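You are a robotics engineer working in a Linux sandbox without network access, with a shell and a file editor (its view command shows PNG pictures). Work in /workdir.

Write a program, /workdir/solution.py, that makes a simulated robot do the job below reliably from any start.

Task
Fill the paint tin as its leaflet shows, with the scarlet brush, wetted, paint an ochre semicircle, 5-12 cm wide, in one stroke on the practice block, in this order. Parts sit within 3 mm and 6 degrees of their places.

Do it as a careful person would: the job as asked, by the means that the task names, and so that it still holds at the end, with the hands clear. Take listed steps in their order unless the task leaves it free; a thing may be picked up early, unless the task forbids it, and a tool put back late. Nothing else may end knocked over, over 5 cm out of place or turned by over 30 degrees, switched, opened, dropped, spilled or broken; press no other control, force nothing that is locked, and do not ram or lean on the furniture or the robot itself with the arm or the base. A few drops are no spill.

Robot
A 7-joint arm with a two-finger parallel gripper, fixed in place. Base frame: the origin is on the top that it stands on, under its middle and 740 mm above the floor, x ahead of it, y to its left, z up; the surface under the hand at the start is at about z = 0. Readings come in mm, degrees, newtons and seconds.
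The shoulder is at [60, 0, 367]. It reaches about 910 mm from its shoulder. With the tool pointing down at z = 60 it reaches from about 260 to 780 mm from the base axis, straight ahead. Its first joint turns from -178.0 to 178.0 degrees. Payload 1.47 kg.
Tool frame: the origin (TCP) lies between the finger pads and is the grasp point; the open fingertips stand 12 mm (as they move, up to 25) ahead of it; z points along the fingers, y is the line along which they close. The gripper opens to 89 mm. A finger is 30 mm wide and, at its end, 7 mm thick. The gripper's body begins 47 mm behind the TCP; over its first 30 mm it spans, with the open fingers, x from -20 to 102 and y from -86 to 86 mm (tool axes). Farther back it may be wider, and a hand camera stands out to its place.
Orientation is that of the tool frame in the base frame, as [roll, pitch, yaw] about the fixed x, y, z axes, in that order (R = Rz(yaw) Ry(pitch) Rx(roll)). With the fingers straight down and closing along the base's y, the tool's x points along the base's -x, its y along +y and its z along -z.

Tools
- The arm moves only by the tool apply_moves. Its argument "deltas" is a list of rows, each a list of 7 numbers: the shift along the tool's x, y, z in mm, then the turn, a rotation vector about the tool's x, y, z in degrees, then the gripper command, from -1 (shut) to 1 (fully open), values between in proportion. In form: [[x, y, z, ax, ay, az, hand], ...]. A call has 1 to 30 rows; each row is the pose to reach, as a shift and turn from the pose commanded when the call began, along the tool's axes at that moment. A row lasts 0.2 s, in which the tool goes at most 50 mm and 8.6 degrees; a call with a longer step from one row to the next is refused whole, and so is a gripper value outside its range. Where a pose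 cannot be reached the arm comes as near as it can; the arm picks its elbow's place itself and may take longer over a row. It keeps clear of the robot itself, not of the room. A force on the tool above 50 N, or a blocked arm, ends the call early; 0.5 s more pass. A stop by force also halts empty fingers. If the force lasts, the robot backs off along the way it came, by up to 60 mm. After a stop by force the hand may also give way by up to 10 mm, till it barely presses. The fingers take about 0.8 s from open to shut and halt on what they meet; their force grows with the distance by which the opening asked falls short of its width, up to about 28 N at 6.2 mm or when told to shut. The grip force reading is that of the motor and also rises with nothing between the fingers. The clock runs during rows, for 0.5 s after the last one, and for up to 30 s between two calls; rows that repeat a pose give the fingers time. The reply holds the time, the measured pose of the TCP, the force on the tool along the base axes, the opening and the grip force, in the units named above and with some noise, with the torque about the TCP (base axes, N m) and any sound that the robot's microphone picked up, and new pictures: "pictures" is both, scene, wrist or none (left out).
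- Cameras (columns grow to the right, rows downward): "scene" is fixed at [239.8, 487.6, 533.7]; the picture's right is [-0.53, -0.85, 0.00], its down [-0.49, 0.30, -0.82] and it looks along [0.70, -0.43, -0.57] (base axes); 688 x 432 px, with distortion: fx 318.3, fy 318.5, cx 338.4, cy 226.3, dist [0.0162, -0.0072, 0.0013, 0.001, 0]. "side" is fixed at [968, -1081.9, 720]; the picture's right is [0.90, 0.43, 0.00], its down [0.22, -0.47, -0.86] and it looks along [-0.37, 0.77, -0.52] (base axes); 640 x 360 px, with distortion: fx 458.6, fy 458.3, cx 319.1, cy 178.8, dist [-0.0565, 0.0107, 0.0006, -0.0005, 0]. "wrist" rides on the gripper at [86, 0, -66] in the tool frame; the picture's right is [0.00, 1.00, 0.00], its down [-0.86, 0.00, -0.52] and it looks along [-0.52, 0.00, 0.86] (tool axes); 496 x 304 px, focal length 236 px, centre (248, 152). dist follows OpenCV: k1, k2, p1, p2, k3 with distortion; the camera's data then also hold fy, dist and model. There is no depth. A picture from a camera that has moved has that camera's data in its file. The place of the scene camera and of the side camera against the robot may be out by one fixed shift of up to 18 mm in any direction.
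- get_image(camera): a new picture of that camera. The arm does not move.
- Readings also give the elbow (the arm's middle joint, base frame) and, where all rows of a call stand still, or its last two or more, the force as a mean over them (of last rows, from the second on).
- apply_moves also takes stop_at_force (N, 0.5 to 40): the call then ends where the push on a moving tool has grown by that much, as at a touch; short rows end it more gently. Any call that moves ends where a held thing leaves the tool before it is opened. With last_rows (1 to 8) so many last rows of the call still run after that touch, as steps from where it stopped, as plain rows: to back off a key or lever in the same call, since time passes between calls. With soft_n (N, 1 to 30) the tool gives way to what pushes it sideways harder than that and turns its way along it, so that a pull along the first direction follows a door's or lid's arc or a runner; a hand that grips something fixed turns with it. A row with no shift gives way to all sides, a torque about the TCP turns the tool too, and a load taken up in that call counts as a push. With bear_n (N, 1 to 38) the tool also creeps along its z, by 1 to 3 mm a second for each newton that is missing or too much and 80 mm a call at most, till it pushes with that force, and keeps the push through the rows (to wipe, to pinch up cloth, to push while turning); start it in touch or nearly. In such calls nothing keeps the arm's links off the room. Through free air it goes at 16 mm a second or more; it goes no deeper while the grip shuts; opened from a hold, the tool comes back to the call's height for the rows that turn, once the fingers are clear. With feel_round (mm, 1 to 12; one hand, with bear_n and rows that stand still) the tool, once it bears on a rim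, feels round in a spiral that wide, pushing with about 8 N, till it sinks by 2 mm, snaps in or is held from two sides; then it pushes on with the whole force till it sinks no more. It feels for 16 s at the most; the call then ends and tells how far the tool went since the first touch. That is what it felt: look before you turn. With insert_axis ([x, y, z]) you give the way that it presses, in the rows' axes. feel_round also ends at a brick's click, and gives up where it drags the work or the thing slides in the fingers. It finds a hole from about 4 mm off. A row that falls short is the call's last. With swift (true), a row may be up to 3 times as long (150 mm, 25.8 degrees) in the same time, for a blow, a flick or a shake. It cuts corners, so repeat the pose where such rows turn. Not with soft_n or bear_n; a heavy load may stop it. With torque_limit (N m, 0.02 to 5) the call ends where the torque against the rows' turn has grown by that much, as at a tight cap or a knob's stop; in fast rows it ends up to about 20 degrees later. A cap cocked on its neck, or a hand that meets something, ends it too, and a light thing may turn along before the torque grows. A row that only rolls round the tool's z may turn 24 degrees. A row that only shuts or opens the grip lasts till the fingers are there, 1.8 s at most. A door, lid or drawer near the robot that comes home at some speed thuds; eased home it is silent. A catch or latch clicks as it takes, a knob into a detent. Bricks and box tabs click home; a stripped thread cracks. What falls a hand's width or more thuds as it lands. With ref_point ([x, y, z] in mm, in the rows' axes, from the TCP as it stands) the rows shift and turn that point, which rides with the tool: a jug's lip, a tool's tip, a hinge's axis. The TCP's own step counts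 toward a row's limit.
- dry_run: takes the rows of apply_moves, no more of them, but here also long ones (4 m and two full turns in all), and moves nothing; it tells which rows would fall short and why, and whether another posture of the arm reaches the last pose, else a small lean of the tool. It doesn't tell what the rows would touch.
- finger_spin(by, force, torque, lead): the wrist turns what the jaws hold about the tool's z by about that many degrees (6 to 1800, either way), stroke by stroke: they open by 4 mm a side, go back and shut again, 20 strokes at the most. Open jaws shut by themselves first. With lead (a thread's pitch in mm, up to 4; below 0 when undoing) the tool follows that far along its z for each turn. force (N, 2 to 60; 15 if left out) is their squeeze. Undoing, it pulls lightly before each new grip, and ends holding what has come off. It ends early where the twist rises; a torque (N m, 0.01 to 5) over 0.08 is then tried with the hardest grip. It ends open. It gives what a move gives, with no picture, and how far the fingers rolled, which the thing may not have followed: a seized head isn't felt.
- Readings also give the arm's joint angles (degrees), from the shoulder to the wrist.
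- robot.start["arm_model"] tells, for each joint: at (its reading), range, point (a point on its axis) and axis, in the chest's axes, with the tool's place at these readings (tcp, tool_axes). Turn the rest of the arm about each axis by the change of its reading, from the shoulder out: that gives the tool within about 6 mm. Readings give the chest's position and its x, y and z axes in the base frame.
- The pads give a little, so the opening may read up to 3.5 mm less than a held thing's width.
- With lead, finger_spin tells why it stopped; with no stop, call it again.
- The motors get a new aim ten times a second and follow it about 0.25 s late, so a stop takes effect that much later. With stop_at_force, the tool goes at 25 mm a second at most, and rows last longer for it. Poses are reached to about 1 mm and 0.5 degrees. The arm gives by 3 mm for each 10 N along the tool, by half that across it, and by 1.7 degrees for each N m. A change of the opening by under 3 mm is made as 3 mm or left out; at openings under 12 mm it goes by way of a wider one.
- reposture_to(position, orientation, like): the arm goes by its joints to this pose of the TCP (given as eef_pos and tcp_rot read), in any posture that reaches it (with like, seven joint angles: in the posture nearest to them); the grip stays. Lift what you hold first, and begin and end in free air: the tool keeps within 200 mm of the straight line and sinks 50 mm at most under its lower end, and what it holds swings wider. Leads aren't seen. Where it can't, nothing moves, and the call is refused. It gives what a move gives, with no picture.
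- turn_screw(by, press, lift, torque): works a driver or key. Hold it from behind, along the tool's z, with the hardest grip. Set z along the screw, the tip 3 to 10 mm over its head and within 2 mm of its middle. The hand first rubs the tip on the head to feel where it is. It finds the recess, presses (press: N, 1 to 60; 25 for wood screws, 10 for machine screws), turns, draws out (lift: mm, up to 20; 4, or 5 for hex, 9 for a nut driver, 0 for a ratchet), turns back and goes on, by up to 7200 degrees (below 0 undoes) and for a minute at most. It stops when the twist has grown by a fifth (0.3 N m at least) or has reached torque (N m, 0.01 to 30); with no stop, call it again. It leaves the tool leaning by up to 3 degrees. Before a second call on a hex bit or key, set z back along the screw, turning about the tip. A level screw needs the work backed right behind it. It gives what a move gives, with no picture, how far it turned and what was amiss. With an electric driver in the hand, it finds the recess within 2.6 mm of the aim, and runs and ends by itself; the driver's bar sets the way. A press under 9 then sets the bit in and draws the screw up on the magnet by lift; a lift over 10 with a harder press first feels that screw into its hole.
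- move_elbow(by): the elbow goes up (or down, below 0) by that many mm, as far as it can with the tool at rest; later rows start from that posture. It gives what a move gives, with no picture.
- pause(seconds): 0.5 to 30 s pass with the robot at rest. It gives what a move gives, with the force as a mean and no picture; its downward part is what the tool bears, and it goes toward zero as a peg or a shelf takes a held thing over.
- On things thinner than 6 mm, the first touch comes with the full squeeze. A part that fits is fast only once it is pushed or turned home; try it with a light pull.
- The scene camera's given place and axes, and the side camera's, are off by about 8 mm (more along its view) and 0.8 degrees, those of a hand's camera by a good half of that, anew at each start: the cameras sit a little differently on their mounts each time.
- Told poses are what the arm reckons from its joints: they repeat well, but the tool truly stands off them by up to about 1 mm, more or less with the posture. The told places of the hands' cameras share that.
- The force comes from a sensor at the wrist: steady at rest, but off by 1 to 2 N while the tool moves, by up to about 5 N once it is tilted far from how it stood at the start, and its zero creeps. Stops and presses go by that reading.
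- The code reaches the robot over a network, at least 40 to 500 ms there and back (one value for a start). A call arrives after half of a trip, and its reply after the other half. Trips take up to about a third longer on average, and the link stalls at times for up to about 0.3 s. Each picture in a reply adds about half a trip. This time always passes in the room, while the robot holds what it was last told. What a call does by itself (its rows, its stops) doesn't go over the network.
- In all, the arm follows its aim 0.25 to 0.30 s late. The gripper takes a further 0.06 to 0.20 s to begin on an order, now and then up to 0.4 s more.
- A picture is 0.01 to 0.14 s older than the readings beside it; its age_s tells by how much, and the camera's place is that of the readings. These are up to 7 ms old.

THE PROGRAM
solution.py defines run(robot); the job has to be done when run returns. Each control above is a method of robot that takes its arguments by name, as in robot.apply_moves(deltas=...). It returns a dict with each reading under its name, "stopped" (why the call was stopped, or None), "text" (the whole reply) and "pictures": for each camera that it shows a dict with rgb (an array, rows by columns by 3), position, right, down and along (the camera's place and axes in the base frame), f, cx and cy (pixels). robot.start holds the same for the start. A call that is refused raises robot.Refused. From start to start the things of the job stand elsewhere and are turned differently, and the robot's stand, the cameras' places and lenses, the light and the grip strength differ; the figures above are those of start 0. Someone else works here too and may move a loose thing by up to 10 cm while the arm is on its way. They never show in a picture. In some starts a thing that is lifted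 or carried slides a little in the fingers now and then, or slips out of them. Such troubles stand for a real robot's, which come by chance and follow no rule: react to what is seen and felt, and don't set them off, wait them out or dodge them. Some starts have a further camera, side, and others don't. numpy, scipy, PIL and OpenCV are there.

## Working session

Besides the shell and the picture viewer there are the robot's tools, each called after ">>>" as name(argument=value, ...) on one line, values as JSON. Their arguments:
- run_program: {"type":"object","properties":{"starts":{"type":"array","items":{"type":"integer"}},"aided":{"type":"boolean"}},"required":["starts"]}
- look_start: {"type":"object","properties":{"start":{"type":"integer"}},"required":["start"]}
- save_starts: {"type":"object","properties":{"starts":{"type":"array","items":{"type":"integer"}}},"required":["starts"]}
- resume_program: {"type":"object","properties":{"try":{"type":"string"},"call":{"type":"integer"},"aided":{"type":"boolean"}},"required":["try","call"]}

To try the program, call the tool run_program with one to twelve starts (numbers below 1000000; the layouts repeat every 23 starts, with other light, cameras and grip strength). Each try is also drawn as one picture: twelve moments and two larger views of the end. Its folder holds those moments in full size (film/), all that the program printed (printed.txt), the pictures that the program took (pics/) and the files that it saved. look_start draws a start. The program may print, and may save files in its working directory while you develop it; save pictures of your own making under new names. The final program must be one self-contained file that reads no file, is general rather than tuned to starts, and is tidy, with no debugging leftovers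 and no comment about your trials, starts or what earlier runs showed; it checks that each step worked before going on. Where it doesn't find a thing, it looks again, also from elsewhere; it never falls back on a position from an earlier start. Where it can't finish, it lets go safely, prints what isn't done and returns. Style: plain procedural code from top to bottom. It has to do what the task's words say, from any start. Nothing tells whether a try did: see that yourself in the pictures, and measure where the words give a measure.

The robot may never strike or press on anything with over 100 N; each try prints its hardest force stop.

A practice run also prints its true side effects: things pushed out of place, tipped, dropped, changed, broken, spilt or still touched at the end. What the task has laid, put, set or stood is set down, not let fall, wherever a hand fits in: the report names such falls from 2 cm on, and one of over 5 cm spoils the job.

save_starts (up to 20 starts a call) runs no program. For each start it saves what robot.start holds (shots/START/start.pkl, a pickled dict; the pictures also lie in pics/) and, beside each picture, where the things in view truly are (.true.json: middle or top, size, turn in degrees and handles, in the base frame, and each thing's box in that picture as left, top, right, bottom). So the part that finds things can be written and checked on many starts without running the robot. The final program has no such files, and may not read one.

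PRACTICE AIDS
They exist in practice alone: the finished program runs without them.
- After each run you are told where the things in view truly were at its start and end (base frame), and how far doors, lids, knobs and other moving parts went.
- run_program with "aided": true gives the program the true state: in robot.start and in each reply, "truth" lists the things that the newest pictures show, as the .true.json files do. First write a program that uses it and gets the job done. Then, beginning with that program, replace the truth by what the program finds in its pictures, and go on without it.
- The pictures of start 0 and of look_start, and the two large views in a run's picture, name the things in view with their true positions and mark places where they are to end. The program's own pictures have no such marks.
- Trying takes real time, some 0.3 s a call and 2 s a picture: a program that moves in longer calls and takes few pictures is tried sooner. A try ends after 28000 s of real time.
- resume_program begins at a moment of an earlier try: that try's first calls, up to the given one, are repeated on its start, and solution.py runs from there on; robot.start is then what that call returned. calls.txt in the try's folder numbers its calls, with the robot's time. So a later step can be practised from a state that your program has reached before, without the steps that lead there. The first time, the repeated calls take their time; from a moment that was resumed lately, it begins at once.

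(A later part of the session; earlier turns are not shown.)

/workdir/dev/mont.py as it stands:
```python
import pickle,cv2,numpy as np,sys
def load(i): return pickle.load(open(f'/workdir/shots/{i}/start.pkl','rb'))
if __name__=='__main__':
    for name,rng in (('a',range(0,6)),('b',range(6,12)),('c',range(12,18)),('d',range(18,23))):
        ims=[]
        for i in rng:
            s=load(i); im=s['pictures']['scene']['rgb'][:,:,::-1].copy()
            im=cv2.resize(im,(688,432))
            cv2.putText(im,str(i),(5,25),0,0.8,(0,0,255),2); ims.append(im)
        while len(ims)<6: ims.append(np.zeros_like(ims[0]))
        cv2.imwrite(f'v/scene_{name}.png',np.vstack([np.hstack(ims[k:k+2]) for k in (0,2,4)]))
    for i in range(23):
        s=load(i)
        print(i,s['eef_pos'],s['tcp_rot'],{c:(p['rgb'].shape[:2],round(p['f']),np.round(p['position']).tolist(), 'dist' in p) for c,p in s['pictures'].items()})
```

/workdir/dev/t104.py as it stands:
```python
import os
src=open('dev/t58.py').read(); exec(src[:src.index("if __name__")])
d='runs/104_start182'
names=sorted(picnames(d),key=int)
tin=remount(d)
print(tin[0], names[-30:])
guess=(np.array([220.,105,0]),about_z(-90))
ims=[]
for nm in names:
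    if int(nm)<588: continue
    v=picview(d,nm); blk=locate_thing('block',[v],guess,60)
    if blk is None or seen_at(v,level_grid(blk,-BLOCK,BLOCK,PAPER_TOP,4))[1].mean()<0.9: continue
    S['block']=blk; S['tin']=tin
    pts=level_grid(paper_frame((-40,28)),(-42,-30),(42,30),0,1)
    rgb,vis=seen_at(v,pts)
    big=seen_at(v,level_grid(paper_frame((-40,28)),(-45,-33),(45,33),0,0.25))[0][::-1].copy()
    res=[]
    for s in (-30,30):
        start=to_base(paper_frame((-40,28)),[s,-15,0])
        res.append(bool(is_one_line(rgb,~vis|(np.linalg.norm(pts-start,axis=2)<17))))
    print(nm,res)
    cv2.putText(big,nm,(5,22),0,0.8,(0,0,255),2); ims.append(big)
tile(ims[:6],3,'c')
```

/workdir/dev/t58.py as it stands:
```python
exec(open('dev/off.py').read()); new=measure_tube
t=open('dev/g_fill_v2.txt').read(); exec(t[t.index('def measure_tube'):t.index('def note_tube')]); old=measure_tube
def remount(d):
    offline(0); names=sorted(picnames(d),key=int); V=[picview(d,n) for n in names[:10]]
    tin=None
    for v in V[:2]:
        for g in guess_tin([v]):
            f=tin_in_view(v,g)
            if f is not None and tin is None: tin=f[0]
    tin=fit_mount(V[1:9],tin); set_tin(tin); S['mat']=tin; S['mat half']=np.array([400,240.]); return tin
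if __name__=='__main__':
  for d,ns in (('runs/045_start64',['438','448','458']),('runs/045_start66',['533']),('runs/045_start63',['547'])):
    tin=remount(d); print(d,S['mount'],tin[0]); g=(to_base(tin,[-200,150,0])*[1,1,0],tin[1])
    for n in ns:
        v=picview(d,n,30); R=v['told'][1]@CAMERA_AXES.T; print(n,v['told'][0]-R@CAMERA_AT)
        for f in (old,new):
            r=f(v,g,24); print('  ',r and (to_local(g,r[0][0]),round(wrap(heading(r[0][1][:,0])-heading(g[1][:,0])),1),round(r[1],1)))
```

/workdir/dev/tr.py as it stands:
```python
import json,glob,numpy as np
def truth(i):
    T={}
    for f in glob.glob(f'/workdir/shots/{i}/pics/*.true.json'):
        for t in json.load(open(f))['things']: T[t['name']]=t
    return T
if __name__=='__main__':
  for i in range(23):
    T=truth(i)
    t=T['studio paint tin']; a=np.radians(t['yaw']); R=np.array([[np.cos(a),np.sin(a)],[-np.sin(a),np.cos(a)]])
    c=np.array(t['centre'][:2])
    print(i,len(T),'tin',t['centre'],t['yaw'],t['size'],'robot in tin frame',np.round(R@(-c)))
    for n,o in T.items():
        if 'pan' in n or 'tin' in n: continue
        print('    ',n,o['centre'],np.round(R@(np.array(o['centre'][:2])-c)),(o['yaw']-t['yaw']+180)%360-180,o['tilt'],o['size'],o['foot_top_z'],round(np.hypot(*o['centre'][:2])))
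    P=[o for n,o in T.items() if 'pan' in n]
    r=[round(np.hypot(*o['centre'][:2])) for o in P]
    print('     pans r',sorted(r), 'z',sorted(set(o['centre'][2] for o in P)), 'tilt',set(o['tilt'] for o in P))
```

View /workdir/v/c.png

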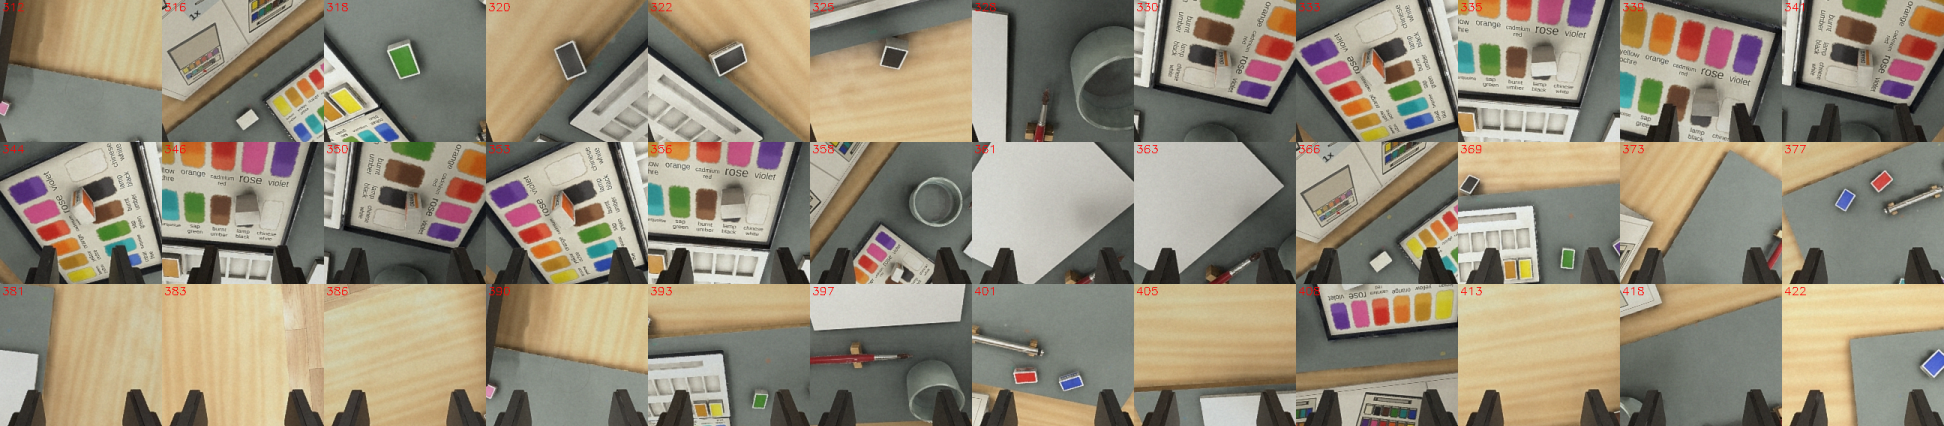

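View /workdir/v/a.png

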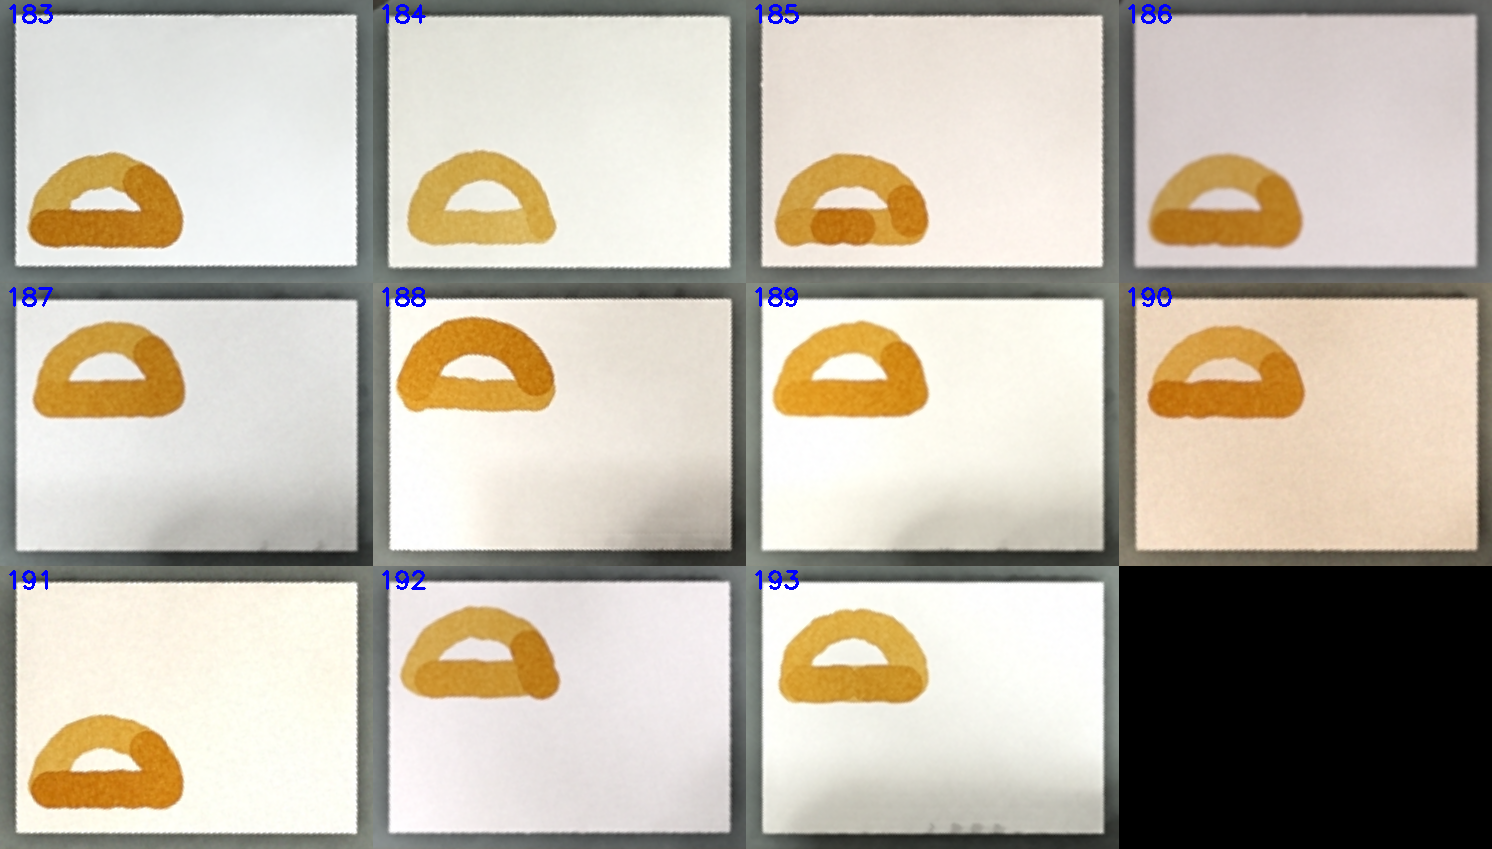

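View /workdir/v/b.png

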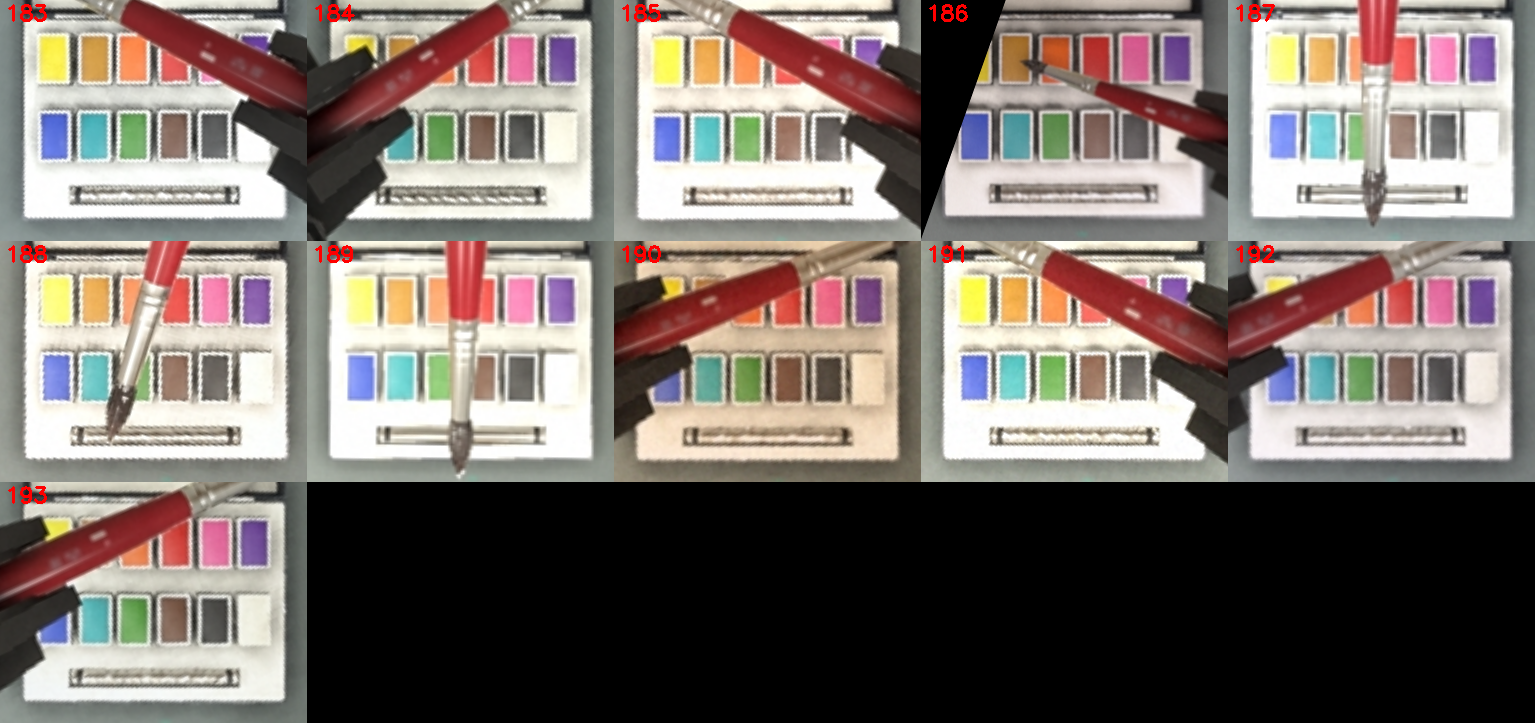

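```bash
cd /workdir && sed -i "s/^ims=\[\]/ims=[]; S['white']=np.ones(3)/; s/if int(nm)<588/if int(nm)<645/" dev/t104.py && python3 dev/t104.py
```

```text
[229.05 309.42   0.  ] ['588', '594', '598', '600', '602', '605', '627', '630', '640', '652', '655', '657', '659', '661', '667', '669', '671', '673', '678', '680', '682', '684', '690', '692', '694', '696', '701', '703', '705', '707']
652 [False, False]
655 [False, False]
657 [False, False]
659 [False, False]
667 [False, False]
669 [False, False]
671 [False, False]
678 [False, False]
680 [False, False]
682 [False, False]
690 [False, False]
692 [False, False]
694 [False, False]
701 [False, False]
703 [False, False]
705 [False, False]
```

View /workdir/v/c.png

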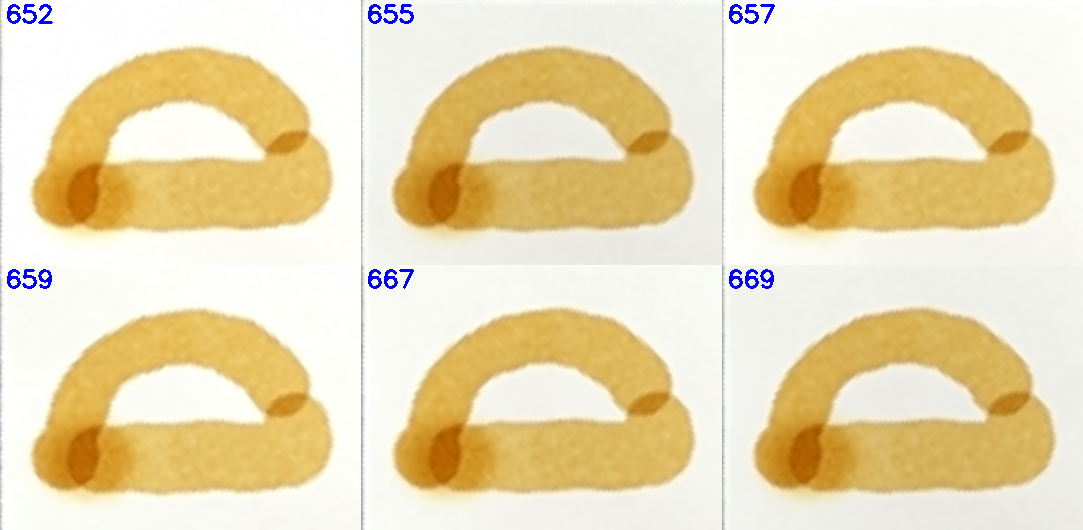

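```bash
cd /workdir; cat dev/t17.py; cat dev/t95.py; cat dev/fake.py; cat dev/off.py
```

```text
__name__='x'; exec(open('dev/t14.py').read())
for i in map(int,sys.argv[1:]):
    setup(i); t=time.time()
    for p in list(S['pans']): forget_pan(p)
    S['seated']=set(range(12)); set_tin(S['tin']); drop_box('tube'); note_rests('brush'); S['brush home']=S['brush']; out=[]
    try:
        plans=painting_grips()
        if not plans: raise Trouble('no grips')
        plan=min(plans,key=lambda p:p["cost"]); out.append(f"place {S['figure place']} hold {np.round(plan['hold']).tolist()} j4 {plan['hover'][3]:.0f}"); set_opening(30); travel(plan['hover']); drop_box('brush'); set_opening(10); S['width']=0; keep_brush(plan['hold'])
        steepen_brush(); out.append(f"steep {to_local(S['tin'],S['free place']).round()[:2]}")
        for n in list(STAGES)[1:]:
            p=go_to_stage(n); out.append(f"{n} y{wrap(p['yaw']-heading(S['tin'][1][:,0])):.0f} s{p['slope']} c{p['cost']:.0f}")
            if n=='stroke': out.append(f"chat {chatter(stroke_path(0,p[chr(121)+chr(97)+chr(119)],p[chr(115)+chr(108)+chr(111)+chr(112)+chr(101)]),p[chr(121)+chr(97)+chr(119)]):.2f} room {min(hand_room(*x,10,('clutter',)) for x in p['poses']):.0f} step {max(np.linalg.norm(rotation_vector(a[1].T@b[1])) for a,b in zip(p['poses'],p['poses'][1:])):.1f} {max(np.linalg.norm(a[0]-b[0]) for a,b in zip(p['poses'],p['poses'][1:])):.0f}"); run_rows(p['poses'])
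            keep_brush(pivoted(S['hold'],{'dip':0,'rub':6,'stroke':STROKE_FEED-1}[n]))
        move_by(UP*25); return_brush(); out.append(f"ret {np.degrees(np.arccos(-tool_pose()[1][2,2])):.0f} of {S['hold'][1]}")
    except Trouble as e: out.append(str(e))
    print(i,round(time.time()-t),' | '.join(out))
__name__='x'; exec(open('dev/t14.py').read())
np.set_printoptions(suppress=True, precision=0, linewidth=200)
for i in map(int,sys.argv[1:]):
    setup(i)
    for p in list(S['pans']): forget_pan(p)
    S['seated']=set(range(12)); set_tin(S['tin']); note_rests('tube'); drop_box('tube'); note_rests('brush'); S['brush home']=S['brush']
    plan=min(painting_grips(),key=lambda p:p["cost"]); drop_box('brush'); side,_,aside,ahead,lever=plan['hold']; out=[]
    for la in (45,39,-20.5,-24,-27.5,-31):
        out.append(f'{la}:'+''.join('.' if plan_return((side,la,aside,ahead,lever+d)) else 'X' for d in (-10,0,4,10)))
    P=free_places(100); t=time.time(); res=[]
    for la in (45,-24):
        hold=(side,la,aside,ahead,lever); pl=None
        for k,place in enumerate(P):
            pl=plan_laying(hold,(place*[1,1,0],S['brush home'][1]),place[2]+15)
            if pl: break
        if pl is None: res.append('NO PLACE'); continue
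        set_thing('brush',pl['pose']); G=brush_grips([BRUSH_GRIP,72,130]); ok=[g for g in G if plan_return(g['hold'])]; drop_box('brush')
        res.append(f"k{k} {to_local(S['tin'],pl['pose'][0])[:2]} z{place[2]:.0f} f{pl['force']} grips {len(ok)}/{len(G)}")
    print(i,' '.join(out),'| places',len(P),' | '.join(res),round(time.time()-t),'s',flush=True)
# kinematic stand-in for the robot (planning tests)
class Fake:
    class Refused(Exception): pass
    def __init__(s,start):
        s.start=start; s.q=np.array(start['joint angles'],float); s.gap=88.8; s.calls=0; s.minroom=99; s.log=[]
    def reply(s,stopped=None):
        p,R=forward(s.q)[:2]; s.calls+=1
        return {'eef_pos':p.tolist(),'tcp_rot':Rotation.from_matrix(R).as_euler('xyz',degrees=True).tolist(),'joint angles':s.q.tolist(),'finger_gap':s.gap,'stopped':stopped,'wrist_force':[0,0,0],'grasp_force':0,
          'pictures':{'wrist':{'rgb':np.zeros((304,496,3),'u1'),'position':p+R@CAMERA_AT,'right':(R@CAMERA_AXES)[:,0],'down':(R@CAMERA_AXES)[:,1],'along':(R@CAMERA_AXES)[:,2],'f':236,'cx':248,'cy':152}}}
    def reposture_to(s,position,orientation,like):
        s.q=np.array(like,float); return s.reply()
    def apply_moves(s,deltas,**k):
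        p0,R0=forward(s.q)[:2]
        for r in deltas:
            q=solve_near(p0+R0@r[:3],R0@turn(r[3:6],1),s.q)
            if q is None: print('ROW UNREACHABLE'); break
            s.q=q; s.gap=(r[6]+1)*44.5
        return s.reply()
    def get_image(s,camera): return s.reply()
def fake(i):
    st=offline(i); S['robot']=Fake(st); T=truth(i); t=T['studio paint tin']
    return T,flat_pose(*t['centre'][:2],t['yaw'])
import sys,glob,pickle,time
sys.path.insert(0,'/workdir/dev')
for f in sorted(glob.glob('/workdir/dev/p/[a-y]_*.py')): exec(compile(open(f).read(),f,'exec'))
from mont import load
from tr import truth
np.set_printoptions(suppress=True,precision=2,linewidth=170)
def offline(i):
    s=load(i); S.clear(); S.update(now=s, grip=1.0, load=None, boxes={}, packed={}, hands={}, mount=np.zeros(6), gain=1.0, seated=set(), pans=[], chance=np.random.default_rng(0), edges=pan_edges())
    S['failed searches']=0; learn_arm(s); stand_obstacles(); return s

import json
def data(i):
    f=sorted(glob.glob(f'/workdir/runs/*_start{i}/data.pkl'))[-1]; D=pickle.load(open(f,'rb')); offline(i); S['mount']=D['mount']; set_tin(D['tin'])
    for v in D['survey']+D['cup']+[v for n,vs in D['close'] for v in vs]: v['rgb']=v['rgb'].astype('f4')
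    S['white']=white_balance(D['survey'])
    return D
def picview(d,n,gap=88.8):
    p=json.load(open(f'{d}/pics/{n}_wrist.json')); p['rgb']=cv2.imread(f'{d}/pics/{n}_wrist.png')[:,:,::-1]
    v=make_view(p); R=v['told'][1]@CAMERA_AXES.T
    return hand_view(p,(v['told'][0]-R@CAMERA_AT,R),gap)
def picnames(d): return sorted(f.split('/')[-1].split('_')[0] for f in glob.glob(d+'/pics/*_wrist.png'))
def tile(ims,cols,name='a'):
    ims=[np.clip(i,0,255).astype('u1') for i in ims]
    while len(ims)%cols: ims.append(ims[0]*0)
    cv2.imwrite(f'/workdir/v/{name}.png',np.vstack([np.hstack(ims[k:k+cols]) for k in range(0,len(ims),cols)])[:,:,::-1])
def dbg(d):
    D=pickle.load(open(glob.glob(f'/workdir/runs/{d}*/dbg.pkl')[-1],'rb')); S.clear(); S.update(D['S']); S['packed']={}; S['numbers']=itertools.count(100)
    for v in D['views']: v['rgb']=v['rgb'].astype('f4')
    return D['views']

def chart_whites(views, tin):
    patch = to_base(tin, SWATCHES[WHITE] + grid_points(np.arange(-4, 5, 2), np.arange(-10, 11, 2), (0,)))
    return [np.median(rgb, axis=0) for view in views for rgb, visible in [seen_at(view, patch)] if visible.all()]
def white_balance(views):
    white = min(chart_whites(views, S["tin"]), key=max, default=np.ones(3))
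    return (white / white.mean()).astype(np.float32)
```

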